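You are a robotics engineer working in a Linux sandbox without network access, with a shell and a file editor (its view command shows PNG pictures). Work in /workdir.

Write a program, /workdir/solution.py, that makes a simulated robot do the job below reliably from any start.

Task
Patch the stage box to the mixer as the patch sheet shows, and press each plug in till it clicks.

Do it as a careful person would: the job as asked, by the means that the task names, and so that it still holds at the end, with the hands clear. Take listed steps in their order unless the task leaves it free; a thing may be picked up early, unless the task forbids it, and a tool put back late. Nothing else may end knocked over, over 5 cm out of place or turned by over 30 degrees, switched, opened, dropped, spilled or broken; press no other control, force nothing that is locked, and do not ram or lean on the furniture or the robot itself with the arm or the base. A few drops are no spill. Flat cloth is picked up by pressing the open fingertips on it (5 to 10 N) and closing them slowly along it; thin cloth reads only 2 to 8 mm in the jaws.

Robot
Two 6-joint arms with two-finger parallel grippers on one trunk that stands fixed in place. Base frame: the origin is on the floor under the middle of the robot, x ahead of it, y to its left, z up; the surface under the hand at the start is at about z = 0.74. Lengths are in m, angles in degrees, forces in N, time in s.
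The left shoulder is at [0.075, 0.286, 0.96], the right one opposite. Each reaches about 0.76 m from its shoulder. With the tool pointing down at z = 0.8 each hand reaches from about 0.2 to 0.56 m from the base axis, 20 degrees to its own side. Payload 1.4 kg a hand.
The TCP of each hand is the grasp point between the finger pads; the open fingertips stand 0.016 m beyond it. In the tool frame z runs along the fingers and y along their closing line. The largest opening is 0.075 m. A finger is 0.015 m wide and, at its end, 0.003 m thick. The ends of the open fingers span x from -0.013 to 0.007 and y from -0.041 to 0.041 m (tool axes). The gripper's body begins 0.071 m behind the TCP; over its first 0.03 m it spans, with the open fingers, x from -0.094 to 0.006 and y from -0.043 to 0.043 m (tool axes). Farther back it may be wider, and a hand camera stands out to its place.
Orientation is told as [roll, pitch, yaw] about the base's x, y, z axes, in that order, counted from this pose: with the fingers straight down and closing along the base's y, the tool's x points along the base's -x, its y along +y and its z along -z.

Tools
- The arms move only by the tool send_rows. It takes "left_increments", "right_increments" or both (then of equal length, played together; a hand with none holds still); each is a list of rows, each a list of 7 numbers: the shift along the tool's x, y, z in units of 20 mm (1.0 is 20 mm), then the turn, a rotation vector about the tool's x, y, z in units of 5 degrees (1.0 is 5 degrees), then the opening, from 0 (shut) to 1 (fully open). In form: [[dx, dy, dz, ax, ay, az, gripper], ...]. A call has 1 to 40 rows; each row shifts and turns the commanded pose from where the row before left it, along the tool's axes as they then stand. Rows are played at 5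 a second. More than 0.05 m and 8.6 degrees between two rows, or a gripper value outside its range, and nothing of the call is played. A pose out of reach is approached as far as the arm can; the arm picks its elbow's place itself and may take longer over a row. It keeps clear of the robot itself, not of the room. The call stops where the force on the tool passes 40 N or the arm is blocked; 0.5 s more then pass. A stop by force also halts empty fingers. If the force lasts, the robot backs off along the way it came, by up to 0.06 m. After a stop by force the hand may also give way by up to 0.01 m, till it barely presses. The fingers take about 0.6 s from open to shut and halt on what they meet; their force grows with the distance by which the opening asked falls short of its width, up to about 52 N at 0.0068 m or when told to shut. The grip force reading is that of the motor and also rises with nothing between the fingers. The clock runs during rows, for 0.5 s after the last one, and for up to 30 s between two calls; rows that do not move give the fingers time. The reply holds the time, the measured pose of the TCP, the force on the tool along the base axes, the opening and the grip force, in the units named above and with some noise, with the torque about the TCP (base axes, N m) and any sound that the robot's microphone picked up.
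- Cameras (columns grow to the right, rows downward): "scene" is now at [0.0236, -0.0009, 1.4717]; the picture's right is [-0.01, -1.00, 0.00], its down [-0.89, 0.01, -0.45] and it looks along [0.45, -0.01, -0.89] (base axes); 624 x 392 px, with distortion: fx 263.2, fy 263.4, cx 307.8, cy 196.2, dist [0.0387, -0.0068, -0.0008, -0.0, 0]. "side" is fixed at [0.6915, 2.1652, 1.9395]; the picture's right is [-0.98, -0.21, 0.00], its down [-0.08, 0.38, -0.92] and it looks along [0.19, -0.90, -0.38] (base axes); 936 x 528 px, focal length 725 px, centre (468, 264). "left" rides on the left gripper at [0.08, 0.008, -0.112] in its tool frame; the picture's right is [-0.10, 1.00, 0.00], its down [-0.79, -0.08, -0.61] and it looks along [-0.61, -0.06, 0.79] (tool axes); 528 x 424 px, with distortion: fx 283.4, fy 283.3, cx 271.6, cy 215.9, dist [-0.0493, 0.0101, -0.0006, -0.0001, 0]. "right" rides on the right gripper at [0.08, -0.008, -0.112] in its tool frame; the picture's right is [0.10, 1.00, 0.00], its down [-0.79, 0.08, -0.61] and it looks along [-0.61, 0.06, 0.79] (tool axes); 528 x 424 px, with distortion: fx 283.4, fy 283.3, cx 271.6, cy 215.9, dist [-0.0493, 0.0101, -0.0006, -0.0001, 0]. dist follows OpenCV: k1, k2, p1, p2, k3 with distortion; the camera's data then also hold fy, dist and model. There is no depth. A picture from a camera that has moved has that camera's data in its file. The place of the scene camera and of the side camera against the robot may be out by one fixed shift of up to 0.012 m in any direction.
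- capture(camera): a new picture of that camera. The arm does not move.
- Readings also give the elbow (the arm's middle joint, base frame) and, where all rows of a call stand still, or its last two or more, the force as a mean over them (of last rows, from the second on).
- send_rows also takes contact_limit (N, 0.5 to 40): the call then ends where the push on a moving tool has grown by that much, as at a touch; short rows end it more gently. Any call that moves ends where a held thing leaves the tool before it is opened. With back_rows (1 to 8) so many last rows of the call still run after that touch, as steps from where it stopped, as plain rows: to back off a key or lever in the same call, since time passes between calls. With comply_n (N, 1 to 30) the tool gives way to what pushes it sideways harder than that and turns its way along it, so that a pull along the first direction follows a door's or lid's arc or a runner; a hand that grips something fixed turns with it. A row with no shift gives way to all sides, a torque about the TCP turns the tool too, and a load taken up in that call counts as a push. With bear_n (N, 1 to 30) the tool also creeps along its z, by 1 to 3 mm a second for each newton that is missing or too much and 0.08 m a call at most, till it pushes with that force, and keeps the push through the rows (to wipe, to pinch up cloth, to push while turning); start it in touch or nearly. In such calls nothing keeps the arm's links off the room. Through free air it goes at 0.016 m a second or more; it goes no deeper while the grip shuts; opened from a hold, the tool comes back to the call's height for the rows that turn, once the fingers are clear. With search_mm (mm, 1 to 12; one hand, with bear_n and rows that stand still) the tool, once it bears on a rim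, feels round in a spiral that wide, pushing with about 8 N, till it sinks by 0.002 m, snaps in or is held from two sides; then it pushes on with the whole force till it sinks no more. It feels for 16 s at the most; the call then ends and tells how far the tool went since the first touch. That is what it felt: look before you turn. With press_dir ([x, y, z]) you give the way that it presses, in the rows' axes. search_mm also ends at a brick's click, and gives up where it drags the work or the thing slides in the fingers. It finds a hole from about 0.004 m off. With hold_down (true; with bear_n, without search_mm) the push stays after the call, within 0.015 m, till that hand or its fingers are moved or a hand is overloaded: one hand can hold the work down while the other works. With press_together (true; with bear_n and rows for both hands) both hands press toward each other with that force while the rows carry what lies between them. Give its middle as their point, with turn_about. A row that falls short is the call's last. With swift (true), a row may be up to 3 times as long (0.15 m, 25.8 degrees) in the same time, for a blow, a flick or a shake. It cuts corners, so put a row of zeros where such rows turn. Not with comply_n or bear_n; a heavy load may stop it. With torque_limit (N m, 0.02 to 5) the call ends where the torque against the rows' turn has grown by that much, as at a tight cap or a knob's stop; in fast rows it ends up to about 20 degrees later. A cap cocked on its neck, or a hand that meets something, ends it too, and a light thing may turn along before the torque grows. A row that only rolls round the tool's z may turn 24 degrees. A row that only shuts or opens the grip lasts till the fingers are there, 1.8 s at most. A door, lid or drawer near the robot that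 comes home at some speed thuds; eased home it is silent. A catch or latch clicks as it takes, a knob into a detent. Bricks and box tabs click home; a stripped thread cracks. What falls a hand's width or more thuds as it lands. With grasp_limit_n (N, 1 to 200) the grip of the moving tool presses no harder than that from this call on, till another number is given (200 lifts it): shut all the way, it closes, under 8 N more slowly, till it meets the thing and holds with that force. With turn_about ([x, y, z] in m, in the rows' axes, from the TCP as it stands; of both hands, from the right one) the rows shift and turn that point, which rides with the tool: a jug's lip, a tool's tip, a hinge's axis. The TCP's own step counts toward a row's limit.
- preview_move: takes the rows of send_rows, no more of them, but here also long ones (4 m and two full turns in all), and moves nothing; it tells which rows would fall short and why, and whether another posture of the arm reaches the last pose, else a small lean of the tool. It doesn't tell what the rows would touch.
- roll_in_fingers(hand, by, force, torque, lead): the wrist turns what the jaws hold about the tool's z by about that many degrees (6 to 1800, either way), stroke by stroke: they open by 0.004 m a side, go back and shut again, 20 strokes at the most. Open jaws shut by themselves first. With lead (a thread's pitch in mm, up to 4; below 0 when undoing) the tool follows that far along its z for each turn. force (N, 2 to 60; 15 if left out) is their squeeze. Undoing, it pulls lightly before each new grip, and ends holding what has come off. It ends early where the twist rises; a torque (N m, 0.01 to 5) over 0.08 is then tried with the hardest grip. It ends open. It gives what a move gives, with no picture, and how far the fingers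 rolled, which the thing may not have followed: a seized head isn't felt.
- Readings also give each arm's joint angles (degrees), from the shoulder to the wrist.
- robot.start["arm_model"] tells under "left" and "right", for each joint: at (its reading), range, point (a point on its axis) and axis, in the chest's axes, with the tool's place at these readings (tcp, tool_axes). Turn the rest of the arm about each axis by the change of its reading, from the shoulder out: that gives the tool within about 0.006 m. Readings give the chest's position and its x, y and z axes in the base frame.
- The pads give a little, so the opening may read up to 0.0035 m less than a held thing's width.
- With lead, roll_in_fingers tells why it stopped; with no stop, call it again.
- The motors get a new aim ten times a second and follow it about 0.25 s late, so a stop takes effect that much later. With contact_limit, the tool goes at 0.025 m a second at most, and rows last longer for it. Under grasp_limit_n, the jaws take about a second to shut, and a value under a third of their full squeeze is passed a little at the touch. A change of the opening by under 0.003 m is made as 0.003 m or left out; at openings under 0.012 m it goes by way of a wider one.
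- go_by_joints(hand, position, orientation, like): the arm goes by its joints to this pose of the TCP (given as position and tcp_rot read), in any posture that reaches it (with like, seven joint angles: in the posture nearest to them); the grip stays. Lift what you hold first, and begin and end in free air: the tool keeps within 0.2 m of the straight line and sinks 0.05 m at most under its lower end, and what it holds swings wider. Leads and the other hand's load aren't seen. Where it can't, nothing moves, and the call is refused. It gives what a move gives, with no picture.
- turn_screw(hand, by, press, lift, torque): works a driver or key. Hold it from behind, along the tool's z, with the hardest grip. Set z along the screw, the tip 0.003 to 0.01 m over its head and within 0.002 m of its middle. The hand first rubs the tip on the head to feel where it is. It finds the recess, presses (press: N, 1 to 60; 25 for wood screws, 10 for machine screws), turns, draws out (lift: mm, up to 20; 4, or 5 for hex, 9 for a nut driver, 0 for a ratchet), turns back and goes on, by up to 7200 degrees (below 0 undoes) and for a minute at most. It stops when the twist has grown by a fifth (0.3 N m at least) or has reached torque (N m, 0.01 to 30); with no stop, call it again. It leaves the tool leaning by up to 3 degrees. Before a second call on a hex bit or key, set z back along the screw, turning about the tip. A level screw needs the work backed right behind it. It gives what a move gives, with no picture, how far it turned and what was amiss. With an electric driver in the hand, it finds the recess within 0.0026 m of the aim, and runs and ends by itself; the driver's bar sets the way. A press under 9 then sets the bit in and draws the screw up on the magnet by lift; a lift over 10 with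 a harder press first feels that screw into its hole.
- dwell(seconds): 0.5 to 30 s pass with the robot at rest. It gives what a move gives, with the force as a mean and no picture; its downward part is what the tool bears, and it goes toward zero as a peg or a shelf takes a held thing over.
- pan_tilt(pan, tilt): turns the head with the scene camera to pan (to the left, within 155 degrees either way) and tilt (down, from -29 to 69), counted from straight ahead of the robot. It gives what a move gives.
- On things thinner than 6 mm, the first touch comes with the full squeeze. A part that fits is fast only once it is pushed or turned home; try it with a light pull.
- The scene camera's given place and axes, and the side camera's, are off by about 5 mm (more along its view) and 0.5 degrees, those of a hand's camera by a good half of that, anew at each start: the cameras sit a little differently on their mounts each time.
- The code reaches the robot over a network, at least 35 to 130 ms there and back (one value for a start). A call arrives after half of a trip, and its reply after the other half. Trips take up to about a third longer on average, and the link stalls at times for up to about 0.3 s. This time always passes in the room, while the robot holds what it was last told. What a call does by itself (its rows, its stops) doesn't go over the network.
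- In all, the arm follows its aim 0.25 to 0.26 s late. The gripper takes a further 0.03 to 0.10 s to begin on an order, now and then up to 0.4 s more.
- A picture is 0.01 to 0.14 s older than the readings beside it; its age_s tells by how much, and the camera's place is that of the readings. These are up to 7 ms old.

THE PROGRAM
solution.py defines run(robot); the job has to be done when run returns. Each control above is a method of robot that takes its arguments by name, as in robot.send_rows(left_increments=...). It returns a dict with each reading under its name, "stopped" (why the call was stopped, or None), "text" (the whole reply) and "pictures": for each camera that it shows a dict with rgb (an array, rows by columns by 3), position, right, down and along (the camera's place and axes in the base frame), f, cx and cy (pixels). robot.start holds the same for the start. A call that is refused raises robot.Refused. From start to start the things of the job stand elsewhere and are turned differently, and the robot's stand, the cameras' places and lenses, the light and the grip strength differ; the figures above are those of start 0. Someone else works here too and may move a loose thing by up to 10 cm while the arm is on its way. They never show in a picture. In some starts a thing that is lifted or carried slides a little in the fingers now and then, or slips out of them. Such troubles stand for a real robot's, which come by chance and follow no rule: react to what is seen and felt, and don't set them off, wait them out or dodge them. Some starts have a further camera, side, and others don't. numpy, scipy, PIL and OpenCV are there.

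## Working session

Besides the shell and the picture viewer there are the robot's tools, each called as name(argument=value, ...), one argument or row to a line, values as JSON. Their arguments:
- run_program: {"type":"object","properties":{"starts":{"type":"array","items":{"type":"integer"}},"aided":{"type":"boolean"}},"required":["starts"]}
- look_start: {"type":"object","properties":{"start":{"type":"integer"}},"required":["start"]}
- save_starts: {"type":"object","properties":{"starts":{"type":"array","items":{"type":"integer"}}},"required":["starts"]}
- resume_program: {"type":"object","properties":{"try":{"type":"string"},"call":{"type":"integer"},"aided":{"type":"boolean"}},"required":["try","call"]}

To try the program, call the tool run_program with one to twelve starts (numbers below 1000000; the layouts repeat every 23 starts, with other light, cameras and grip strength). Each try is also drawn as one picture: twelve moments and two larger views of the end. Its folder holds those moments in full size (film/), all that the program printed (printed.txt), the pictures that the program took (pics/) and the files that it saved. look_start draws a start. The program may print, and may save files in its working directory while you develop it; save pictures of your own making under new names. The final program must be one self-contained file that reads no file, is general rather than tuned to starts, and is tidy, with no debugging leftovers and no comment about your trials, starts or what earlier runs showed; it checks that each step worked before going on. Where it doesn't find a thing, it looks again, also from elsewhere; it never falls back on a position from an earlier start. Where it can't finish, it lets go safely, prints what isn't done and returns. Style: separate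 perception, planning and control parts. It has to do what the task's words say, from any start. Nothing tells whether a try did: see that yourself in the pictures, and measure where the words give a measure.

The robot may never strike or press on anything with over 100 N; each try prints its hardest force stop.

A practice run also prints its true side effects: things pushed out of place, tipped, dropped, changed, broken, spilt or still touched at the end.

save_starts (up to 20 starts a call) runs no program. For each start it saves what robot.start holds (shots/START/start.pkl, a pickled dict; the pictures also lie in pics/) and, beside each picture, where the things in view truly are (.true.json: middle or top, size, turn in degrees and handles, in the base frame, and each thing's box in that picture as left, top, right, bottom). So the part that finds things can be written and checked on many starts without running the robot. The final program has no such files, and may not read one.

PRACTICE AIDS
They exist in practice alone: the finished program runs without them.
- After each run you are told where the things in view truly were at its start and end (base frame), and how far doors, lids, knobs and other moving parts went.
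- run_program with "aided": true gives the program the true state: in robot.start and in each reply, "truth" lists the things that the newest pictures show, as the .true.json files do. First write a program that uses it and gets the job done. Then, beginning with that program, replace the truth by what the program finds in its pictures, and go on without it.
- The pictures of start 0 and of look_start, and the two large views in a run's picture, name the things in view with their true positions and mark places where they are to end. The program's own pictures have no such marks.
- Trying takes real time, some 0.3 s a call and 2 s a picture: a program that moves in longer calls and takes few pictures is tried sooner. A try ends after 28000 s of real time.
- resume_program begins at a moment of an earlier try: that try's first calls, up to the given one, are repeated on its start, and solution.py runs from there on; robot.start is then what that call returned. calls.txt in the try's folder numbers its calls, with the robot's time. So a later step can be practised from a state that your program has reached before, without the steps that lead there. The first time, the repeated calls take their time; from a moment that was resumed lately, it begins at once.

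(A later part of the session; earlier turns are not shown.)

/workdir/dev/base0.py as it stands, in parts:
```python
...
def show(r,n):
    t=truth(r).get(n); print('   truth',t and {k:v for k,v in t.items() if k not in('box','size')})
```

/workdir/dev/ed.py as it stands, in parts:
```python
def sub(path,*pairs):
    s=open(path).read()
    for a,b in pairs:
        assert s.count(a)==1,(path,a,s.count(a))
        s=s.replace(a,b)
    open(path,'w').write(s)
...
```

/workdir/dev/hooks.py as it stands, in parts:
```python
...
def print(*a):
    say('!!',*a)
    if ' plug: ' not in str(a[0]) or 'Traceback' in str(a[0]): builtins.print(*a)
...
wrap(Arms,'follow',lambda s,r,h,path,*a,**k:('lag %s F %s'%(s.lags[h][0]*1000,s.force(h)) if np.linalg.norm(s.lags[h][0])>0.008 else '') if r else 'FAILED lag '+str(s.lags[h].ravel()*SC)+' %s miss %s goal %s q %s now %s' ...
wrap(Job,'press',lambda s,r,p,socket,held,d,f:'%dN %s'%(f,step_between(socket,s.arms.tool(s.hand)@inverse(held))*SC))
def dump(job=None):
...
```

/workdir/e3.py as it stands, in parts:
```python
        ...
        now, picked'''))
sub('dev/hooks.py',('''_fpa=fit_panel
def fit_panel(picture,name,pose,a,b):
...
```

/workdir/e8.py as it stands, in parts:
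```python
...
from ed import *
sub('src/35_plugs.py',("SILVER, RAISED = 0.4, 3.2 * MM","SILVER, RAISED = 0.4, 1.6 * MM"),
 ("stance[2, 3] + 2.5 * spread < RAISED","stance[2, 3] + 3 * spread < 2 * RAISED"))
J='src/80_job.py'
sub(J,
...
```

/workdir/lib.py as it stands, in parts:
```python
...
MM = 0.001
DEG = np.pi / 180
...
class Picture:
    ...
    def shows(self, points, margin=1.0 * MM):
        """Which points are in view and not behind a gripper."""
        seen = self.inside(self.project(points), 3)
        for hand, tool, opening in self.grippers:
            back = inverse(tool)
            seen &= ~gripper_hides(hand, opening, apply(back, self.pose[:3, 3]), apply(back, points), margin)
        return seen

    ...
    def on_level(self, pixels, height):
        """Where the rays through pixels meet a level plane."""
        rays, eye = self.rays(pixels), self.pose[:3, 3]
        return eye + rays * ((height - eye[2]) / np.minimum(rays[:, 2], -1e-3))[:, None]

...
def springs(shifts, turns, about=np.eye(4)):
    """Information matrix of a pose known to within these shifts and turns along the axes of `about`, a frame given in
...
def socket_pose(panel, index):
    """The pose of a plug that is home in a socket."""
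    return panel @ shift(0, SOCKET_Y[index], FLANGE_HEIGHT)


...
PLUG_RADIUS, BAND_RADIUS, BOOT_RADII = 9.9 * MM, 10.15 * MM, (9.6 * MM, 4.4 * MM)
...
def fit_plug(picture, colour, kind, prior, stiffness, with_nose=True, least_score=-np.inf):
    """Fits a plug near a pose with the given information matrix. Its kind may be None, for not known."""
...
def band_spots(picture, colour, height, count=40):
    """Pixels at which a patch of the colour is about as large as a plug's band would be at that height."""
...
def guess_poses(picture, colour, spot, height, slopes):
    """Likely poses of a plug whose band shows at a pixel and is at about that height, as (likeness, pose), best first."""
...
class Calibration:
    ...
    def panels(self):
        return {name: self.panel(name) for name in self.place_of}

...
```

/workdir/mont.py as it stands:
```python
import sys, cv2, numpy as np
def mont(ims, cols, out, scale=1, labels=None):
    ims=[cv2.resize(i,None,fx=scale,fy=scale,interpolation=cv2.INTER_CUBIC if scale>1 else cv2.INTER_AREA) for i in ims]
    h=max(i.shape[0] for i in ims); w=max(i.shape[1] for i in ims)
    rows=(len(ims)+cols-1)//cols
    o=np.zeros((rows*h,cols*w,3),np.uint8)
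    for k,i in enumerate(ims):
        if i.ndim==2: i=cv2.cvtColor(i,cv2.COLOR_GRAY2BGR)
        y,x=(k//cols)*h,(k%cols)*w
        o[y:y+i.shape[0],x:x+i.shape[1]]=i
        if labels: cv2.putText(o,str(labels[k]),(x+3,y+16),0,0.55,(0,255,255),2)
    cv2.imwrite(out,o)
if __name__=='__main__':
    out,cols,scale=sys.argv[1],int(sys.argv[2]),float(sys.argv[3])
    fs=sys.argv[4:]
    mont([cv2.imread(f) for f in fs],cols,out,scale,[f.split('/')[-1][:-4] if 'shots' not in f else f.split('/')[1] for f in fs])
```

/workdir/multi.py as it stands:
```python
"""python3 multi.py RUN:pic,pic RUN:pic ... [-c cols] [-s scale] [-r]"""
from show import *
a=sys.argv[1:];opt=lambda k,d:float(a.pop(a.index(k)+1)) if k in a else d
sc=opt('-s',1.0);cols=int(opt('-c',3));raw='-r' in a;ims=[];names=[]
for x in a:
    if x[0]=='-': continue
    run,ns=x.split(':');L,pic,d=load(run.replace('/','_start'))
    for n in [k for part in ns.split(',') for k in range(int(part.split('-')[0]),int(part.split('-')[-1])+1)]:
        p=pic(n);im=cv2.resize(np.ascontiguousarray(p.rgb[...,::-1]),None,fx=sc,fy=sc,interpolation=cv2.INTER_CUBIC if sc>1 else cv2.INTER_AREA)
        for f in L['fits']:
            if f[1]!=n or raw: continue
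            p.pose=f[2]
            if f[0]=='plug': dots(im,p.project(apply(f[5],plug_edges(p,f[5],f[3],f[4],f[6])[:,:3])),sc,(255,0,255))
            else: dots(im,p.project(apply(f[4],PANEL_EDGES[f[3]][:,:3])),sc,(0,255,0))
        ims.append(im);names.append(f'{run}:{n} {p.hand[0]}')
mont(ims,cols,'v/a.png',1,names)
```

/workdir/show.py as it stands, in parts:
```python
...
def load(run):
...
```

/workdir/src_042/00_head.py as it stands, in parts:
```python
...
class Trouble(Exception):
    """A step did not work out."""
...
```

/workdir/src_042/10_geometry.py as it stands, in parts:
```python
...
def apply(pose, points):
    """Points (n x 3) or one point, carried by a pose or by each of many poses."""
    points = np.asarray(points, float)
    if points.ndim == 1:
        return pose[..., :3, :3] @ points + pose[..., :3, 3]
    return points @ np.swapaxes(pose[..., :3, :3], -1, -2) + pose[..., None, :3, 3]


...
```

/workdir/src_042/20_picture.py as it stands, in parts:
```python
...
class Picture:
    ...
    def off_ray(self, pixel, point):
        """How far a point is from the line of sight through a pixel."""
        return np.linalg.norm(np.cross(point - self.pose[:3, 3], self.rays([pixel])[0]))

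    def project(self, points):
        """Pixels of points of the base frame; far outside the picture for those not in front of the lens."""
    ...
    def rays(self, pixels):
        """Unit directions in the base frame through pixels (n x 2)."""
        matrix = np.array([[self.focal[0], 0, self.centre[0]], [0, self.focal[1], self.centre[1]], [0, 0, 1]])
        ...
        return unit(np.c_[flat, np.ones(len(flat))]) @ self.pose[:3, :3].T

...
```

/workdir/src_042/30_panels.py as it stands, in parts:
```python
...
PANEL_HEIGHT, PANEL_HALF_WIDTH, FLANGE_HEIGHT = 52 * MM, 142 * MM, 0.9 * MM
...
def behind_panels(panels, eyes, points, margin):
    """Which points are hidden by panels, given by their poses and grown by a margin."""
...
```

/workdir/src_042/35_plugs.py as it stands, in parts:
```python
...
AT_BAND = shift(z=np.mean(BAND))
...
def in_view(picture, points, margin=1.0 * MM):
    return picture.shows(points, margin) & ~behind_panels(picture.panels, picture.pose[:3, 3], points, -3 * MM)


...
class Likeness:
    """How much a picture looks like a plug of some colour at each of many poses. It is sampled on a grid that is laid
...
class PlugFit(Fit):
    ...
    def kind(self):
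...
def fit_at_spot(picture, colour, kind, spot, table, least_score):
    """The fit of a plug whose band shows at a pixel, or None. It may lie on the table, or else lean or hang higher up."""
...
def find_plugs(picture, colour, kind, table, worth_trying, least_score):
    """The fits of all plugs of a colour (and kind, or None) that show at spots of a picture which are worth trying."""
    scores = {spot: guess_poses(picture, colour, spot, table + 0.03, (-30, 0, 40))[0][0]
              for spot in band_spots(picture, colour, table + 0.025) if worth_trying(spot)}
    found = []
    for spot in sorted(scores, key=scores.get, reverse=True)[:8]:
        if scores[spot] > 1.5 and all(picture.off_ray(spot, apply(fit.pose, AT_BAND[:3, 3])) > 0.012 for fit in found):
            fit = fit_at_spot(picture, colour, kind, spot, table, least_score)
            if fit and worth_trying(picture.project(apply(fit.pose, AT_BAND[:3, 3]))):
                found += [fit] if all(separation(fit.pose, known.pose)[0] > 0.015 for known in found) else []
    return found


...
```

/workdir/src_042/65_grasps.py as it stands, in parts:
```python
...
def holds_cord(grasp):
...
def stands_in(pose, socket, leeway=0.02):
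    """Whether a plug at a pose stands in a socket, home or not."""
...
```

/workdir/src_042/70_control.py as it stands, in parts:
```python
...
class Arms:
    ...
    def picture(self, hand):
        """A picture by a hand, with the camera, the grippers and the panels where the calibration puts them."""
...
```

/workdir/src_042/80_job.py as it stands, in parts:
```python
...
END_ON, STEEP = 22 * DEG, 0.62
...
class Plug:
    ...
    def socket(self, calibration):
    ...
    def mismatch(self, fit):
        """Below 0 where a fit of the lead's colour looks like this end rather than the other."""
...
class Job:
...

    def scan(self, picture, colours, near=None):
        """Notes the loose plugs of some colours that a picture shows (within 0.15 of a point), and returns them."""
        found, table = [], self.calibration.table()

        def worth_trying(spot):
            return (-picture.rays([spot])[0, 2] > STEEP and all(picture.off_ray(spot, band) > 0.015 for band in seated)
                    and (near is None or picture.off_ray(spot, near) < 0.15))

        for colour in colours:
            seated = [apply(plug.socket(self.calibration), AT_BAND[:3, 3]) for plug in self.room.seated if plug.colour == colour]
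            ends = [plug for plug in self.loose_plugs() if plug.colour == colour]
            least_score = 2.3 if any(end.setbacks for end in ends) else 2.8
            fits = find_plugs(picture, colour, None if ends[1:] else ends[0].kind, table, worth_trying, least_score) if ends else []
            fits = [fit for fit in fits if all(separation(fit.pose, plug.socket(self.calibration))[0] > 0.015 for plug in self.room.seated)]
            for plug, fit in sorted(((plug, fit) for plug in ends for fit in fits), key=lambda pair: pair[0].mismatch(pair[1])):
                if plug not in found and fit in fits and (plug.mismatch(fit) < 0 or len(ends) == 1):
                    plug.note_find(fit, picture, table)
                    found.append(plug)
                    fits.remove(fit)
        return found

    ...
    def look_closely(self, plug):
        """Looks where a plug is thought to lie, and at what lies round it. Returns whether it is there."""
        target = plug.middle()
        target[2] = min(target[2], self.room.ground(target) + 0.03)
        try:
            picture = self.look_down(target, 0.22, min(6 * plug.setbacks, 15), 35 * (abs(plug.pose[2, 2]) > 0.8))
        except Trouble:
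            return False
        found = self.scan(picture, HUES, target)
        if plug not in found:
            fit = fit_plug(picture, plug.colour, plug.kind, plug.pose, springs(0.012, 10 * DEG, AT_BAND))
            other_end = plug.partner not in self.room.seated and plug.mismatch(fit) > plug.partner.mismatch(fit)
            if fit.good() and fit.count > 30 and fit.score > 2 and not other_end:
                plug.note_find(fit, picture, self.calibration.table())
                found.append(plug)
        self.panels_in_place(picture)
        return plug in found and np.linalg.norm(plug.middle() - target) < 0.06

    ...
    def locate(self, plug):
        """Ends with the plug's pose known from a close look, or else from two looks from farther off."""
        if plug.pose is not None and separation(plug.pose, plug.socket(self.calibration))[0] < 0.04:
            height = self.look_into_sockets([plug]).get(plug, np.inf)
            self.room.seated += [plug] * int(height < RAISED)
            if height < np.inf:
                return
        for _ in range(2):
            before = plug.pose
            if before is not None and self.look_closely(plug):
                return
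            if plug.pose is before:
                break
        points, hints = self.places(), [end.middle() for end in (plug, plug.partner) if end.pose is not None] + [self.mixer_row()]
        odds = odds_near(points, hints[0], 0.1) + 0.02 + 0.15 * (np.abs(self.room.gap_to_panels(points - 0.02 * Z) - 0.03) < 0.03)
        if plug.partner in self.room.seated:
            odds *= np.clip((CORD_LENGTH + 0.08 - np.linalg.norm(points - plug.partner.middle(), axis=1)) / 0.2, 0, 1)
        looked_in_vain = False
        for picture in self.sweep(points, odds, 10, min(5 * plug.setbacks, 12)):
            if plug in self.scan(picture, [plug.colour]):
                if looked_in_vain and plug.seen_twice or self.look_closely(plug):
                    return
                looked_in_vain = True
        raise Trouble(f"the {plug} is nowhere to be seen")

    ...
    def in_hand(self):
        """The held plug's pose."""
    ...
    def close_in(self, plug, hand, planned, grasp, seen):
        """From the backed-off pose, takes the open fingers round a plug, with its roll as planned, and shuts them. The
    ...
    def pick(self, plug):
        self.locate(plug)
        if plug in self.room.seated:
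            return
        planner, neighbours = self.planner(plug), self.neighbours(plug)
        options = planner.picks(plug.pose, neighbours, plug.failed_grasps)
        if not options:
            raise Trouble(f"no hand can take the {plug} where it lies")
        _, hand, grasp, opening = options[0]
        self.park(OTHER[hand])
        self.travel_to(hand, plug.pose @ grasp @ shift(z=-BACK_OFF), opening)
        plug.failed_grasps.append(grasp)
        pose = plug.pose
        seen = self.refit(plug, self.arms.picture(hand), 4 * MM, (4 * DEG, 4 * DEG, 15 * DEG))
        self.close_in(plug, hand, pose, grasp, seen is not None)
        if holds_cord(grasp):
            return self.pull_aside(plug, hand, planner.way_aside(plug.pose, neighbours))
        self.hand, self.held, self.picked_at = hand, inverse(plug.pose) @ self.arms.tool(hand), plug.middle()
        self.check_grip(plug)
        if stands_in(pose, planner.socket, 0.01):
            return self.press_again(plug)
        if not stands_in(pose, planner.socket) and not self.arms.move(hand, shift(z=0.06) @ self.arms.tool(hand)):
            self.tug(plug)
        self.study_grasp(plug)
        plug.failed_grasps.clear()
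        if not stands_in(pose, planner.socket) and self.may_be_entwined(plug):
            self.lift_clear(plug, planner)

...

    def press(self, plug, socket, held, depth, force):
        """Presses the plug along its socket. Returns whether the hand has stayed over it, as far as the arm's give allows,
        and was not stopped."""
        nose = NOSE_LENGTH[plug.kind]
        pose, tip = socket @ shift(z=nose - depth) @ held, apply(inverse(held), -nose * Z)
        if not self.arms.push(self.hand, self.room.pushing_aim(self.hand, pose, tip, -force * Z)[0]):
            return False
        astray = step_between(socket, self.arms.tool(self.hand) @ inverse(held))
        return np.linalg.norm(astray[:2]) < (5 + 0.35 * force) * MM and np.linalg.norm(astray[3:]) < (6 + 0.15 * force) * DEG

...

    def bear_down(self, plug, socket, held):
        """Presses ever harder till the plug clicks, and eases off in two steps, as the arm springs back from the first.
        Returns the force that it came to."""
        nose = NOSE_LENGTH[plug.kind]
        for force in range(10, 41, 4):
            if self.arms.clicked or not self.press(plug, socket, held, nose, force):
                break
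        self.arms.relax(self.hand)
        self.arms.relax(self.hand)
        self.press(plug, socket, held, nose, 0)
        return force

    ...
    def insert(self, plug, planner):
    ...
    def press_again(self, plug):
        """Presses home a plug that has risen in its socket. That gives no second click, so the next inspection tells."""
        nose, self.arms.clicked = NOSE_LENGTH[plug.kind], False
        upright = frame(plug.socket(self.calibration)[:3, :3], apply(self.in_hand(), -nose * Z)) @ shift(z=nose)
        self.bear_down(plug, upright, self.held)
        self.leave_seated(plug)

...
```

```bash
cd /workdir && grep -n "blue male" runs/042_start147/log.txt | head -20; grep -n "def stands_in" -A8 src/*.py; grep -n "def pushing_aim" -A28 src/60_space.py
```

```text
21:read_sheet [('orange female plug', 5), ('orange male plug', 4), ('green female plug', 4), ('green male plug', 1), ('yellow female plug', 2), ('yellow male plug', 5), ('blue female plug', 1), ('blue male plug', 0), ('red female plug', 0), ('red male plug', 2)]
33:  found blue male fr0.56 s0.98 n78 sc3.2 st1 [443.9 101.8 751.7] [ 0.8 -0.5 -0. ]
104:   found blue male fr0.60 s1.00 n79 sc3.9 st1 [442.9 101.6 749.1] [ 0.8 -0.5 -0. ]
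213:   found blue male fr0.72 s0.95 n39 sc3.5 st0 [437.6  90.9 753.4] [ 0.9 -0.4 -0. ]
512:> pick blue male plug call1027 t1323 cpu102
513: > locate blue male plug call1027 t1323 cpu102
515:  pic142 left fit blue male share 0.09 n5 sc0.2 fr0.98 st0 [ 12.6   4.6  26.5  -9.4 -11.7  -0. ] BAD
519:   found blue male fr0.76 s0.64 n37 sc2.9 st1 [533.1 -81.9 806. ] [-0.2  0.3  0.9]
522:  pic145 right fit blue male share 0.77 n58 sc3.3 fr0.24 st1 [-23.9 -15.9   6.9 -25.6  28.  133. ] 
526: pic146 right fit blue male share 0.89 n65 sc4.0 fr0.19 st1 [ 18.6   9.8  -1.8   6.6 -12.1  -1.3] 
528: pic147 right fit blue male share 0.87 n57 sc3.8 fr0.25 st1 [ 0.9 -0.1 -0.5 -0.4  0.4 -7.5] 
531: > tug blue male plug call1053 t1371 cpu113
534: pic148 right fit blue male share 0.98 n61 sc3.7 fr0.30 st1 [-0.1  1.   0.1  1.9 -2.2  3. ] 
536:> hand_over blue male plug call1059 t1377 cpu114
539:!! blue male plug: the right arm was held up on its way
540:> recover blue male plug call1063 t1384 cpu115
541: > free_cord blue male plug call1063 t1384 cpu115
543:> hand_over blue male plug call1066 t1388 cpu116
546: pic149 right fit blue male share 0.75 n49 sc4.0 fr0.31 st1 [ 19.9   9.1   1.3  10.2 -22.7  -4.7] 
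548: pic150 left fit blue male share 0.91 n51 sc3.7 fr0.18 st1 [ 1.6 -4.3 -2.6  1.8 -7.4  3.1] 
src/65_grasps.py:31:def stands_in(pose, socket, leeway=0.02):
src/65_grasps.py-32-    """Whether a plug at a pose stands in a socket, home or not."""
src/65_grasps.py-33-    return separation(pose, socket)[0] < leeway and pose[2, 2] > np.cos(15 * DEG)
src/65_grasps.py-34-
src/65_grasps.py-35-
src/65_grasps.py-36-REAR_BEARINGS = np.array([0, 15, -15, 30, -30, 45, -45, 75, -75, 110, -110, 145, -145, 180]) * DEG
src/65_grasps.py-37-REAR_GRASPS = np.array([grasp_pose(REAR, lean * DEG, bearing) for lean in (32, 45) for bearing in REAR_BEARINGS]
src/65_grasps.py-38-                       + [grasp_pose(REAR + 3 * MM, 19 * DEG, bearing) for bearing in REAR_BEARINGS[:7]])
src/65_grasps.py-39-FRONT_GRASPS = np.array([grasp_pose(FRONT, lean * DEG, bearing * DEG) for lean in (-100, -120, -140)
136:    def pushing_aim(self, hand, pose, point, force):
137-        """The aim, in joints as read, at which the soft arm stands at a pose and pushes with a force through a point of
138-        its tool; and how far that aim keeps from the robot's body, into which the robot would not follow it."""
139-        joints = self.calibration.read_joints(hand, solve_joints(hand, pose)[0])
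140-        points = apply(forward(hand, joints + 1e-5 * np.eye(7, 6, -1)), point)
141-        aim = np.clip(joints + (points[1:] - points[0]) @ force / 1e-5 / JOINT_STIFFNESS, JOINT_LOW, JOINT_HIGH)
142-        gripper = Posture(hand, aim, HELD_OPENING).points
143-        return aim, min(solid.gap(gripper).min() for solid in ROBOT_BODY)
144-
145-
146-def joint_line(a, b, step):
147-    count = max(1, int(np.ceil(np.abs((b - a) * (1.5, 1.5, 1.5, 1, 1, 1)).max() / step)))
148-    return a + np.arange(1, count + 1)[:, None] / count * (b - a)
149-
150-
151-def plan_route(room, hand, start, goal, opening, other, grasp=None, leash=None):
152-    """Joint angles to pass through on the way to the goal, clear of the room and of the other arm's posture."""
153-    def measures(joints):
154-        posture = Posture(hand, joints, opening, grasp)
155-        gap = np.minimum(np.minimum(room.gap(posture), room.height(posture)), posture.gap_to_arm(other))
156-        overreach = np.zeros(len(gap))
157-        if leash is not None:
158-            tails = apply(posture.tool @ inverse(grasp), TAIL * Z)
159-            overreach = np.maximum(np.linalg.norm(tails - leash.point, axis=-1) - leash.length + 0.01, 0)
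160-        return gap, room.depth_in_cords(posture), overreach
161-
162-    def raised(pose, height):
163-        """The pose lifted to a height, and pointed outward as far as the arm needs to get there."""
164-        across = unit(np.cross(pose[:3, 3] - arm_base(hand), Z))
```

```bash
cd /workdir && cat > e43.py <<'EOF'
import sys; sys.path.insert(0,'dev')
from ed import sub
sub('src/80_job.py',
('''    def scan(self, picture, colours, near=None):
''','''    def on_seated(self, picture, pixel, colour):
        """Whether a pixel is in line with the band of a plug of that colour which has been put in."""
        bands = [apply(plug.socket(self.calibration), AT_BAND[:3, 3]) for plug in self.room.seated if plug.colour == colour]
        return any(picture.off_ray(pixel, band) < 0.015 for band in bands)

    def scan(self, picture, colours, near=None):
'''),
('''            return (-picture.rays([spot])[0, 2] > STEEP and all(picture.off_ray(spot, band) > 0.015 for band in seated)
''','''            return (-picture.rays([spot])[0, 2] > STEEP and not self.on_seated(picture, spot, colour)
'''),
('''            seated = [apply(plug.socket(self.calibration), AT_BAND[:3, 3]) for plug in self.room.seated if plug.colour == colour]
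''',''),
('''            other_end = plug.partner not in self.room.seated and plug.mismatch(fit) > plug.partner.mismatch(fit)
''','''            if plug.partner in self.room.seated:
                other_end = self.on_seated(picture, picture.project(apply(fit.pose, AT_BAND[:3, 3])), plug.colour)
            else:
                other_end = plug.mismatch(fit) > plug.partner.mismatch(fit)
'''),
('''        self.close_in(plug, hand, pose, grasp, seen is not None)
        if holds_cord(grasp):
''','''        if plug.partner in self.room.seated and stands_in(plug.pose, plug.partner.socket(self.calibration)):
            plug.pose = None
            raise Trouble(f"what looked like the {plug} is the other end of its lead")
        self.close_in(plug, hand, pose, grasp, seen is not None)
        if holds_cord(grasp):
'''),
('''    def press(self, plug, socket, held, depth, force):
        """Presses the plug along its socket. Returns whether the hand has stayed over it, as far as the arm's give allows,
        and was not stopped."""
''','''    def press(self, plug, socket, held, depth, force, axis=Z):
        """Presses the plug down an axis into its socket. Returns whether the hand has stayed over that, as far as the
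        arm's give allows, and was not stopped."""
'''),
("pose, tip, -force * Z)[0]):\n            return False","pose, tip, -force * axis)[0]):\n            return False"),
('''    def bear_down(self, plug, socket, held):
''','''    def bear_down(self, plug, socket, held, most=38, axis=Z):
'''),
('''        for force in range(10, 41, 4):
            if self.arms.clicked or not self.press(plug, socket, held, nose, force):
''','''        for force in range(10, most + 1, 4):
            if self.arms.clicked or not self.press(plug, socket, held, nose, force, axis):
'''),
("        self.bear_down(plug, upright, self.held)\n","        self.bear_down(plug, upright, self.held, 26, self.in_hand()[:3, 2])\n"),
)
sub('dev/hooks.py',("lambda s,r,p,socket,held,d,f:","lambda s,r,p,socket,held,d,f,*a:"))
EOF
python3 e43.py && python3 build.py && cat t92.py | head -60; cat show.py
```

```text
from show import *
np.set_printoptions(precision=2,suppress=True,linewidth=200)
L,pic,d=load('042_start147');table=L['panels']['mixer'][2,3]-PANEL_HEIGHT
ims=[]
for n,px in ((142,(298,220)),(143,(322,205)),(144,(268,108))):
    p=pic(n)
    g=[g for s,g in guess_poses(p,'blue',px,table+PLUG_RADIUS,[0]) if g[1,2]<-.6][0]
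    f=fit_plug(p,'blue','male',g,springs((2.5*MM,4*MM,4*MM),(10*DEG,4*DEG,1.0),AT_BAND))
    print(Likeness(p,f.pose[None],'blue').shown.sum(1))
    sc=5;im=cv2.resize(np.ascontiguousarray(p.rgb[...,::-1]),None,fx=sc,fy=sc,interpolation=cv2.INTER_CUBIC)
    dots(im,p.project(apply(f.pose,plug_edges(p,f.pose,'blue','male',f.with_stripe)[:,:3])),sc,(255,0,255))
    dots(im,p.project(apply(p.panels['stage box'],Solid(PANEL_SOLIDS['stage box'].points[:8],.003).points)),sc,(0,255,0))
    x,y=np.multiply(px,sc);ims.append(im[y-280:y+280,x-280:x+280])
mont(ims,3,'v/a.png',1,['','',''])
"""python3 show.py RUN pics... [-s scale] [-c cols] [-z (crop round the fit)] [-r raw]"""
from lib import *
import pickle,sys,glob,json
from mont import mont
def load(run):
    d=glob.glob(f'runs/{int(run):03d}_start*')[0] if str(run).isdigit() else glob.glob(f'runs/{run}*')[0]
    L=pickle.load(open(d+'/log.pkl','rb'))
    files=sorted((f for f in glob.glob(d+'/pics/*.png') if not f.split('/')[-1].startswith('000')),key=lambda f:int(f.split('/')[-1].split('_')[0]))
    files=[f for f in files if f.endswith(('left.png','right.png'))]
    def pic(n):
        f=files[n-1];j=json.load(open(f[:-4]+'.json'));m=L['pics'][n]
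        p=Picture(dict(rgb=cv2.imread(f)[...,::-1],f=m['focal'][0],fy=m['focal'][1],cx=m['centre'][0],cy=m['centre'][1],dist=m['distortion'],right=X,down=Y,along=Z,position=np.zeros(3)))
        p.pose,p.grippers,p.hand,p.read,p.n=m['pose'],m['grippers'],m['hand'],m['read'],n;p.tool=p.grippers[0][1];p.panels=m.get('panels') or {k:([v]+[f[4] for f in L['fits'] if f[0]=='panel' and f[3]==k and f[1]<=n])[-1] for k,v in L['panels'].items()}
        return p
    return L,pic,d
def dots(im,px,sc,col):
    for q in px: cv2.circle(im,tuple(int(round(x)) for x in np.clip((q+.5)*sc-.5,-50,5000)),1,col,-1)
if __name__=='__main__':
    a=sys.argv[2:];opt=lambda k,d:float(a.pop(a.index(k)+1)) if k in a else d
    sc=opt('-s',1.5);cols=int(opt('-c',2));zoom='-z' in a;raw='-r' in a
    ns=[]
    for x in a:
        if x[0]!='-': ns+=list(range(int(x.split(':')[0]),int(x.split(':')[-1])+1))
    L,pic,d=load(sys.argv[1]);ims=[]
    for n in ns:
        p=pic(n);im=cv2.resize(np.ascontiguousarray(p.rgb[...,::-1]),None,fx=sc,fy=sc,interpolation=cv2.INTER_CUBIC);c=np.array([264,150])
        for f in L['fits']:
            if f[1]!=n: continue
            p.pose=f[2]
            if f[0]=='plug':
                if not raw: dots(im,p.project(apply(f[5],plug_edges(p,f[5],f[3],f[4],f[6])[:,:3])),sc,(255,0,255))
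                if f[7] is not None:
                    c=p.project(apply(f[7],20*MM*Z))
                    if not raw: dots(im,p.project(apply(f[7],np.linspace(-.011,.057,8)[:,None]*Z)),sc,(0,255,255))
            elif not raw: dots(im,p.project(apply(f[4],PANEL_EDGES[f[3]][:,:3])),sc,(0,255,0))
        if zoom:
            x,y=(np.clip(c,(110,110),(418,314))*sc).astype(int);r=int(110*sc);im=im[y-r:y+r,x-r:x+r]
        ims.append(im)
    mont(ims,cols,'v/a.png',1,[f'{n} {L["pics"][n]["hand"]}' for n in ns])
```

```bash
cd /workdir && grep -n "press_again" -A14 runs/042_start113/log.txt | cut -c1-200 | tail -75
```

```text
780: > press_again orange female plug call1433 t1781 cpu139
781-  press 10N [-1.7 -2.4 -3.1 -1.1  0.2 -0.3]
782-  press 14N [-3.5 -3.4 -4.4 -1.3  0.7 -0.4]
783-  press 18N [-4.4 -2.  -5.8 -1.1  1.2 -0.2]
784-  #1437 right {} t1786 F [ 1.1  1.2 18.6] w 0.0186   []
785-  press 22N [-6.9 -3.4 -9.6 -1.2  1.6 -0.2]
786-  #1438 right {} t1788 F [ 0.8  1.  22.3] w 0.0186   []
787-  press 26N [ -7.4  -4.1 -10.5  -1.2   1.9  -0.3]
788-  #1439 right {} t1789 F [ 1.8  1.7 24.5] w 0.0186   []
789-  press 30N [-10.1  -4.7 -16.3  -1.4   2.5  -0.3]
790-  #1440 right {} t1790 F [ 2.9  1.7 28.6] w 0.0186   []
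791-  press 34N [-10.6  -4.6 -17.5  -1.4   2.7  -0.2]
792-  #1441 right {} t1791 F [ 4.5  1.8 31.2] w 0.0186   []
793-  press 38N [-11.3  -5.2 -18.5  -1.5   2.7  -0.3]
794-  RELAX [ 8.3  5.1 16.2] None []
--
810: > press_again yellow female plug call1475 t1836 cpu140
811-  press 10N [-2.1  0.2 -3.6 -0.2  0.7  0. ]
812-  press 14N [-4.6  0.7 -5.1 -0.4  1.1  0.4]
813-  press 18N [-5.2 -0.4 -6.7 -0.3  1.   0.2]
814-  #1479 right {} t1841 F [ 1.6  1.8 20.4] w 0.0189   []
815-  press 22N [-7.2 -2.  -9.8 -0.6  1.7  0.3]
816-  #1480 right {} t1842 F [ 0.3  1.5 23.5] w 0.0189   []
817-  press 26N [ -8.2  -2.1 -11.5  -0.7   2.    0.4]
818-  #1481 right {} t1844 F [ 1.8  2.2 25. ] w 0.0189   []
819-  press 30N [-10.   -3.1 -17.3  -1.    2.6   0.4]
820-  #1482 right {} t1845 F [-2.7  0.2 29.2] w 0.0189   []
821-  press 34N [-10.9  -3.3 -18.8  -1.1   2.9   0.5]
822-  #1483 right {} t1846 F [-6.4 -3.3  2.4] w 0.0189 STOP stopped in row 3 (right hand): the arm was blocked; the commanded pose is now the measured one ['stopped in row 3 (right hand): the arm was 
823-  press 38N [-0.9  1.8 -1.6 -0.  -0.2  0.2]
824-  press 0N [-0.1  0.7 -0.6  0.  -0.2  0.1]
--
842: > press_again red female plug call1524 t1903 cpu142
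843-  press 10N [-0.8 -0.5 -2.6  0.6 -0.  -0.3]
844-  #1526 left {} t1906 F [-0.9 -0.7 18.7] w 0.0186   []
845-  press 14N [-1.2  0.1 -4.5  0.8  0.2 -0.3]
846-  #1527 left {} t1907 F [ 1.5 -1.9 20.5] w 0.0183   []
847-  press 18N [-4.1  1.6 -7.6  1.   0.9 -0.1]
848-  #1528 left {} t1908 F [ 2.1 -0.9 23.3] w 0.0183   []
849-  press 22N [-5.   1.  -9.1  0.9  1.1 -0.2]
850-  #1529 left {} t1909 F [-2.2  0.9 25.7] w 0.0183   []
851-  press 26N [ -7.6   2.  -15.4   1.2   1.9  -0.3]
852-  #1530 left {} t1910 F [-6.5  4.2 29.6] w 0.0183   []
853-  press 30N [ -8.7   0.9 -17.3   1.4   2.2  -0.5]
854-  #1531 left {} t1912 F [-6.5  4.   1.5] w 0.0183 STOP stopped in row 3 (left hand): the arm was blocked; the commanded pose is now the measured one ['stopped in row 3 (left hand): the arm was blo
855-  press 34N [ 2.7 -1.2  0.   0.5 -1.1 -0.4]
856-  press 0N [ 3.6  1.   1.3  0.4 -0.9 -0.2]
--
943: > press_again red female plug call1606 t2084 cpu151
944-  press 10N [ 2.9 -2.5 -2.7  0.  -0.4 -0.5]
945-  press 14N [ 0.8 -1.9 -4.7  0.1 -0.1 -0.6]
946-  press 18N [ 0.3 -2.  -6.1  0.1  0.1 -0.6]
947-  #1610 left {} t2092 F [-0.2 -0.6 20.9] w 0.0183   []
948-  press 22N [-2.6 -1.2 -9.1  0.3  0.6 -0.6]
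949-  #1611 left {} t2093 F [ 0.1  0.2 23.8] w 0.0183   []
950-  press 26N [ -4.3  -0.7 -13.6   0.5   1.2  -0.6]
951-  #1612 left {} t2094 F [ 0.4 -0.8 26.3] w 0.0183   []
952-  press 30N [ -5.9  -0.1 -17.2   0.6   1.7  -0.6]
953-  #1613 left {} t2096 F [-5.6  3.8  3.3] w 0.0183 STOP stopped in row 3 (left hand): the arm was blocked; the commanded pose is now the measured one ['stopped in row 3 (left hand): the arm was blo
954-  press 34N [ 4.3 -1.2 -0.9 -0.2 -0.9 -0.3]
955-  press 0N [ 4.  -1.6  0.7 -0.1 -1.  -0.2]
956-> inspect () call1635 t2118 cpu152
957- pic218 mixer share 1.00 n264/265 [ 0.1 -0.2  0.6 -0.2 -0.2 -0. ]
```

```bash
cd /workdir && grep -n "def behind_panels" -A16 src/30_panels.py; cat > t93.py <<'EOF'
from show import *
import lib
np.set_printoptions(precision=2,suppress=True,linewidth=200)
L,pic,d=load('042_start147');table=L['panels']['mixer'][2,3]-PANEL_HEIGHT
for m in (-3,-1,0,1,2):
    lib.in_view=lambda picture, points, margin=1.0 * MM: picture.shows(points, margin) & ~behind_panels(picture.panels, picture.pose[:3, 3], points, m * MM)
    for n,px in ((142,(298,220)),(143,(322,205)),(144,(268,108))):
        p=pic(n)
        spots=band_spots(p,'blue',table+.025)
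        sc={s:guess_poses(p,'blue',s,table+.03,(-30,0,40))[0][0] for s in spots}
        order=sorted(sc,key=sc.get,reverse=True)
        near=[(k,s,round(float(sc[s]),2)) for k,s in enumerate(order) if np.hypot(s[0]-px[0],s[1]-px[1])<15]
        gs=guess_poses(p,'blue',px,table+PLUG_RADIUS,[0])
        g=[g for s,g in gs if g[1,2]<-.6][0]
        f=fit_plug(p,'blue','male',g,springs((2.5*MM,4*MM,4*MM),(10*DEG,4*DEG,1.0),AT_BAND))
        print(m,n,near,[(round(float(s),1),g[:2,2]) for s,g in gs[:3]],'share %.2f n%.0f sc%.2f band%.2f st%d'%(f.share,f.count,f.score,f.band,f.with_stripe),f.pose[:3,3]*1000,f.pose[:3,2])
print(L['panels'])
for n in (142,143,144): print(pic(n).pose[:3,3])
EOF
python3 t93.py
```

```text
17:def behind_panels(panels, eyes, points, margin):
18-    """Which points are hidden by panels, given by their poses and grown by a margin."""
19-    return np.any([PANEL_SOLIDS[name].hides(apply(inverse(pose), eyes), apply(inverse(pose), points), margin)
20-                   for name, pose in panels.items()], 0)
21-
22-
23-def panel_edges(name):
24-    edges = Edges()
25-    for y in SOCKET_Y:
26-        edges.add_rectangle(np.array([-12.85 * MM, y, 1.6 * MM]), 2.25 * MM * X, 2.5 * MM * Y, 1.5 * MM)
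27-        if name == "mixer":
28-            edges.add_rectangle(np.array([-29.8 * MM, y, 0]), 8.5 * MM * X, 15 * MM * Y, 3 * MM)
29-            edges.add_circle(np.array([-51.8 * MM, y, 9.2 * MM]), 5.1 * MM, 10, mix=(1, -0.5, -0.5), weight=0.7)
30-            edges.add_circle(np.array([-76.8 * MM, y, 9.2 * MM]), 5.1 * MM, 10, mix=(-1, 0, 1), weight=0.7)
31-        else:
32-            for side in (-1, 1):
33-                corner = np.array([0, y + side * 13.6 * MM, FLANGE_HEIGHT])
-3 142 [(14, (293, 225), 1.71)] [(1.8, array([-1.,  0.])), (1.0, array([ 0.5 , -0.87]))] share 0.54 n44 sc0.49 band0.30 st1 [575.79  73.56 757.69] [ 0.51 -0.85 -0.13]
-3 143 [(22, (317, 208), 1.66)] [(2.1, array([ 0.5 , -0.87])), (1.9, array([-1.,  0.]))] share 0.64 n51 sc0.73 band0.85 st1 [571.53  65.52 752.75] [ 0.49 -0.87 -0.04]
-3 144 [(23, (263, 109), 1.76)] [(2.1, array([-0.97, -0.26])), (1.0, array([ 0.5 , -0.87]))] share 0.42 n23 sc0.31 band0.87 st1 [573.19  67.11 750.69] [ 0.48 -0.87 -0.05]
-1 142 [(14, (293, 225), 1.71)] [(1.8, array([-1.,  0.])), (1.0, array([ 0.5 , -0.87]))] share 0.54 n44 sc0.17 band0.30 st1 [575.79  73.56 757.69] [ 0.51 -0.85 -0.13]
-1 143 [(22, (317, 208), 1.66)] [(2.1, array([ 0.5 , -0.87])), (1.9, array([-1.,  0.]))] share 0.85 n58 sc3.20 band0.84 st1 [571.23  65.43 752.85] [ 0.49 -0.87 -0.04]
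-1 144 [(23, (263, 109), 1.76)] [(2.1, array([-0.97, -0.26])), (1.0, array([ 0.5 , -0.87]))] share 0.84 n56 sc3.42 band0.88 st1 [571.31  66.56 751.18] [ 0.48 -0.88 -0.03]
0 142 [(14, (293, 225), 1.71)] [(1.8, array([-1.,  0.])), (1.0, array([ 0.5 , -0.87]))] share 0.54 n44 sc0.47 band0.30 st1 [575.79  73.56 757.69] [ 0.51 -0.85 -0.13]
0 143 [(22, (317, 208), 1.66)] [(2.1, array([ 0.5 , -0.87])), (1.9, array([-1.,  0.]))] share 0.88 n57 sc3.25 band0.85 st1 [571.09  65.46 753.  ] [ 0.49 -0.87 -0.04]
0 144 [(23, (263, 109), 1.76)] [(2.1, array([-0.97, -0.26])), (1.0, array([ 0.5 , -0.87]))] share 0.87 n54 sc3.45 band0.88 st1 [571.21  66.57 751.31] [ 0.48 -0.88 -0.03]
1 142 [(14, (293, 225), 1.71)] [(1.8, array([-1.,  0.])), (1.0, array([ 0.5 , -0.87]))] share 0.87 n55 sc3.23 band0.80 st1 [567.36  66.66 755.58] [ 0.5  -0.86 -0.05]
1 143 [(22, (317, 208), 1.66)] [(2.1, array([ 0.5 , -0.87])), (1.9, array([-1.,  0.]))] share 0.87 n54 sc3.29 band0.84 st1 [571.16  65.47 752.92] [ 0.49 -0.87 -0.04]
1 144 [(23, (263, 109), 1.76)] [(2.1, array([-0.97, -0.26])), (1.0, array([ 0.5 , -0.87]))] share 0.86 n52 sc3.52 band0.89 st1 [571.22  66.55 751.26] [ 0.48 -0.88 -0.03]
2 142 [(14, (293, 225), 1.71)] [(1.8, array([-1.,  0.])), (1.0, array([ 0.5 , -0.87]))] share 0.43 n30 sc3.20 band0.76 st1 [569.43  65.9  754.22] [ 0.53 -0.84 -0.1 ]
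2 143 [(22, (317, 208), 1.66)] [(2.1, array([ 0.5 , -0.87])), (1.9, array([-1.,  0.]))] share 0.88 n52 sc3.35 band0.87 st1 [571.07  65.51 753.04] [ 0.49 -0.87 -0.05]
2 144 [(23, (263, 109), 1.76)] [(2.1, array([-0.97, -0.26])), (1.0, array([ 0.5 , -0.87]))] share 0.91 n52 sc3.51 band0.88 st1 [571.07  66.65 751.49] [ 0.48 -0.87 -0.04]
{'mixer': array([[ 1.  , -0.05,  0.  ,  0.44],
       [ 0.05,  1.  ,  0.  , -0.11],
       [ 0.  ,  0.  ,  1.  ,  0.79],
       [ 0.  ,  0.  ,  0.  ,  1.  ]]), 'stage box': array([[ 0.99, -0.12,  0.  ,  0.54],
       [ 0.12,  0.99,  0.  , -0.1 ],
       [ 0.  ,  0.  ,  1.  ,  0.79],
       [ 0.  ,  0.  ,  0.  ,  1.  ]])}
[0.35 0.14 0.99]
[0.37 0.16 1.02]
[0.43 0.11 1.  ]
```

```bash
cd /workdir && python3 multi.py 042/147:142-144 -r -s 1.0 -c 3
```

```text
(no output)
```

View /workdir/v/a.png

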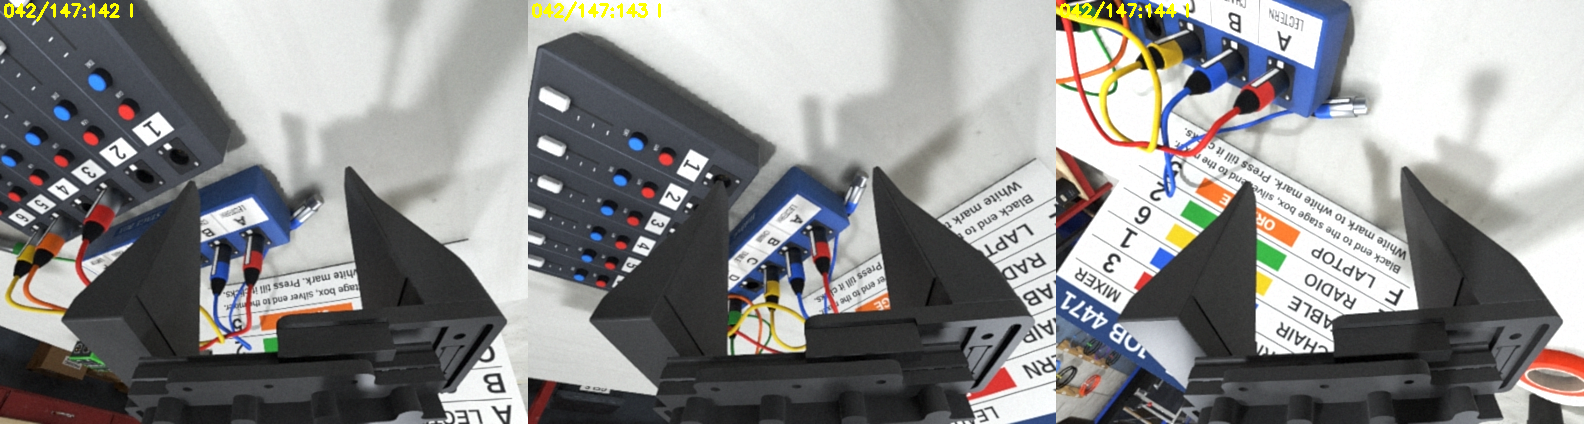

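```bash
cd /workdir && cp lib.py lib_old.py && cat > e44.py <<'EOF'
import sys; sys.path.insert(0,'dev')
from ed import sub
sub('src/35_plugs.py',
('''    return picture.shows(points, margin) & ~behind_panels(picture.panels, picture.pose[:3, 3], points, -3 * MM)
''','''    """Which points of a plug should show. One that is about as high as the panels' tops has the benefit of the doubt."""
    low = all(points[:, 2] < min(pose[2, 3] for pose in picture.panels.values()) - 0.01)
    return picture.shows(points, margin) & ~behind_panels(picture.panels, picture.pose[:3, 3], points, 0.5 * MM if low else -3 * MM)
'''),
('''    found = []
    for spot in sorted(scores, key=scores.get, reverse=True)[:8]:
''','''    found, ranked, eye = [], sorted(scores, key=scores.get, reverse=True), picture.pose[:3, 3]
    off_panels = [spot for spot in ranked[8:] if not behind_panels(picture.panels, eye, picture.on_level([spot], table + 0.02), 0)[0]]
    for spot in ranked[:8] + off_panels[:3]:
'''))
EOF
python3 e44.py && python3 build.py && grep -n "in_view(" src/*.py | cut -c1-150 && cat > t94.py <<'EOF'
from show import *
import lib,lib_old,re,time
np.set_printoptions(precision=2,suppress=True,linewidth=200)
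def ds(fs): return [(f.kind(),tuple((f.pose[:3,3]*1000).round().astype(int).tolist()),'s%.2f n%.0f sc%.1f'%(f.share,f.count,f.score)) for f in fs]
same=0
for run in sys.argv[1:]:
    L,pic,d=load(run);table=L['panels']['mixer'][2,3]-PANEL_HEIGHT
    ns=[int(x) for x in re.findall(r'scan pic(\d+)',open(d+'/log.txt').read())]
    if '147' in run: ns=[n for n in ns if n<146]
    for n in ns[-9:]:
        p=pic(n)
        socks=np.array([apply(socket_pose(pp,i),AT_BAND[:3,3]) for pp in p.panels.values() for i in range(6)])
        w=lambda s:-p.rays([s])[0,2]>STEEP and all(p.off_ray(s,b)>.015 for b in socks)
        for c in ('blue','red','green'):
            a,b=(ds(m.find_plugs(p,c,None,table,w,2.8)) for m in (lib_old,lib))
            if a!=b: print(run,n,c,'\n  old',a,'\n  new',b,flush=True)
            else: same+=len(a)
print('same',same)
EOF
(timeout 280 python3 t94.py 042_start147 $(ls -d runs/042_* | head -5 | xargs -n1 basename) > o1.txt 2>&1 &
timeout 280 python3 t94.py $(ls -d runs/041_* | head -6 | xargs -n1 basename) > o2.txt 2>&1; wait); cat o1.txt o2.txt
```

```text
src/35_plugs.py:18:def in_view(picture, points, margin=1.0 * MM):
src/35_plugs.py:63:    return table[in_view(picture, points) & ~picture.under_cords(points, colour) & (with_nose | (table[:, 2] > 0))]
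src/35_plugs.py:83:        self.shown = np.ones(bulge.shape, bool) if unhidden else in_view(picture, points[0]).reshape(bulge.shape)
src/35_plugs.py:131:    shown = in_view(picture, points, 0.5 * MM).reshape(6, -1, 1)
src/35_plugs.py:213:    shown = (in_view(picture, points) & ~picture.under_cords(points, colour)).reshape(len(SIDES), -1).mean(1)
042_start115 143 blue 
  old [('male', (334, 20, 750), 's0.78 n40 sc3.5')] 
  new [('male', (334, 20, 752), 's0.92 n39 sc3.5')]
same 47
041_start102 137 blue 
  old [('male', (332, 15, 753), 's0.87 n45 sc3.5')] 
  new [('male', (332, 15, 754), 's0.89 n46 sc3.5')]
041_start109 143 blue 
  old [('male', (299, 150, 749), 's0.84 n45 sc3.5')] 
  new [('male', (298, 151, 756), 's0.76 n49 sc3.6')]
041_start109 150 blue 
  old [('male', (547, -180, 744), 's0.81 n64 sc3.4')] 
  new [('male', (547, -180, 744), 's0.83 n58 sc3.6')]
041_start109 151 blue 
  old [('male', (544, -177, 743), 's0.85 n55 sc3.0')] 
  new [('male', (540, -179, 752), 's0.82 n68 sc3.1')]
041_start109 153 blue 
  old [('male', (552, -173, 735), 's0.91 n52 sc3.2')] 
  new [('male', (552, -172, 734), 's0.90 n47 sc3.0')]
041_start109 154 blue 
  old [('male', (547, -178, 737), 's0.86 n68 sc3.7')] 
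  new [('male', (542, -179, 751), 's0.92 n73 sc3.7')]
same 51
```

```bash
cd /workdir && cat > t95.py <<'EOF'
from show import *
np.set_printoptions(precision=2,suppress=True,linewidth=200)
L,pic,d=load('042_start147');table=L['panels']['mixer'][2,3]-PANEL_HEIGHT
for n,px in ((142,(298,220)),(143,(322,205)),(144,(268,108))):
    p=pic(n);eye=p.pose[:3,3]
    spots=band_spots(p,'blue',table+.025)
    sc={s:guess_poses(p,'blue',s,table+.03,(-30,0,40))[0][0] for s in spots}
    order=sorted(sc,key=sc.get,reverse=True)
    print([(s,round(float(sc[s]),1),round(-p.rays([s])[0,2],2)) for s in order if not behind_panels(p.panels,eye,p.on_level([s],table+.02),0)[0]])
    for s in order:
        if np.hypot(s[0]-px[0],s[1]-px[1])<15:
            print(n,s,[bool(behind_panels(p.panels,eye,p.on_level([s],table+.02),m*MM)[0]) for m in (0,-3,-6,-9)],[(round(float(x),1),g[:2,2]) for x,g in guess_poses(p,'blue',s,table+PLUG_RADIUS,[0])[:4]])
            f=fit_at_spot(p,'blue','male',s,table,2.8);print(f and (f.share,f.score))
            for x,g in guess_poses(p,'blue',s,table+PLUG_RADIUS,[0])[:4]:
                f=fit_plug(p,'blue','male',g,springs((2.5*MM,4*MM,4*MM),(10*DEG,4*DEG,1.0),AT_BAND));print('   ',round(float(Likeness(p,g[None],'blue').rough_score[0]),2),'share %.2f n%.0f sc%.2f'%(f.share,f.count,f.score))
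EOF
python3 t95.py
```

```text
[((221, 272), 2.5, np.float64(0.51)), ((215, 313), 2.0, np.float64(0.39)), ((239, 293), 1.8, np.float64(0.46)), ((293, 225), 1.7, np.float64(0.66)), ((162, 211), 1.4, np.float64(0.63)), ((234, 303), 1.3, np.float64(0.43)), ((215, 303), 1.2, np.float64(0.42)), ((119, 227), 0.7, np.float64(0.55)), ((268, 185), 0.1, np.float64(0.76))]
142 (293, 225) [False, False, False, False] [(1.8, array([-1.,  0.])), (1.4, array([ 0.71, -0.71])), (-1.4, array([0.26, 0.97]))]
None
    2.09 share 0.49 n16 sc1.41
    1.18 share 0.88 n53 sc3.27
    0.87 share 0.49 n16 sc0.83
[((269, 272), 2.7, np.float64(0.59)), ((271, 298), 2.4, np.float64(0.51)), ((275, 311), 2.2, np.float64(0.47)), ((303, 267), 2.0, np.float64(0.58)), ((298, 307), 1.9, np.float64(0.48)), ((306, 256), 1.8, np.float64(0.61))]
143 (317, 208) [True, False, False, False] [(1.1, array([-0.97,  0.26])), (1.0, array([ 0.71, -0.71])), (-1.7, array([0.26, 0.97]))]
None
    1.73 share 0.57 n17 sc1.33
    1.8 share 0.88 n54 sc3.40
    0.35 share 0.74 n26 sc1.01
[((125, 95), 2.5, np.float64(0.59)), ((128, 145), 2.5, np.float64(0.52)), ((112, 163), 2.3, np.float64(0.46)), ((112, 108), 2.3, np.float64(0.55)), ((139, 139), 2.2, np.float64(0.55)), ((108, 120), 2.1, np.float64(0.52)), ((108, 133), 2.1, np.float64(0.5)), ((263, 109), 1.8, np.float64(0.82)), ((191, 125), 1.7, np.float64(0.68)), ((205, 120), 1.6, np.float64(0.71)), ((177, 128), 1.5, np.float64(0.65)), ((113, 173), 1.4, np.float64(0.44)), ((114, 189), 1.4, np.float64(0.41)), ((108, 182), 0.7, np.float64(0.42)), ((268, 89), -0.2, np.float64(0.85))]
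144 (263, 109) [False, False, False, False] [(1.7, array([-1.,  0.])), (0.6, array([ 0.87, -0.5 ]))]
None
    2.13 share 0.31 n20 sc2.26
    1.16 share 0.85 n53 sc3.53
```

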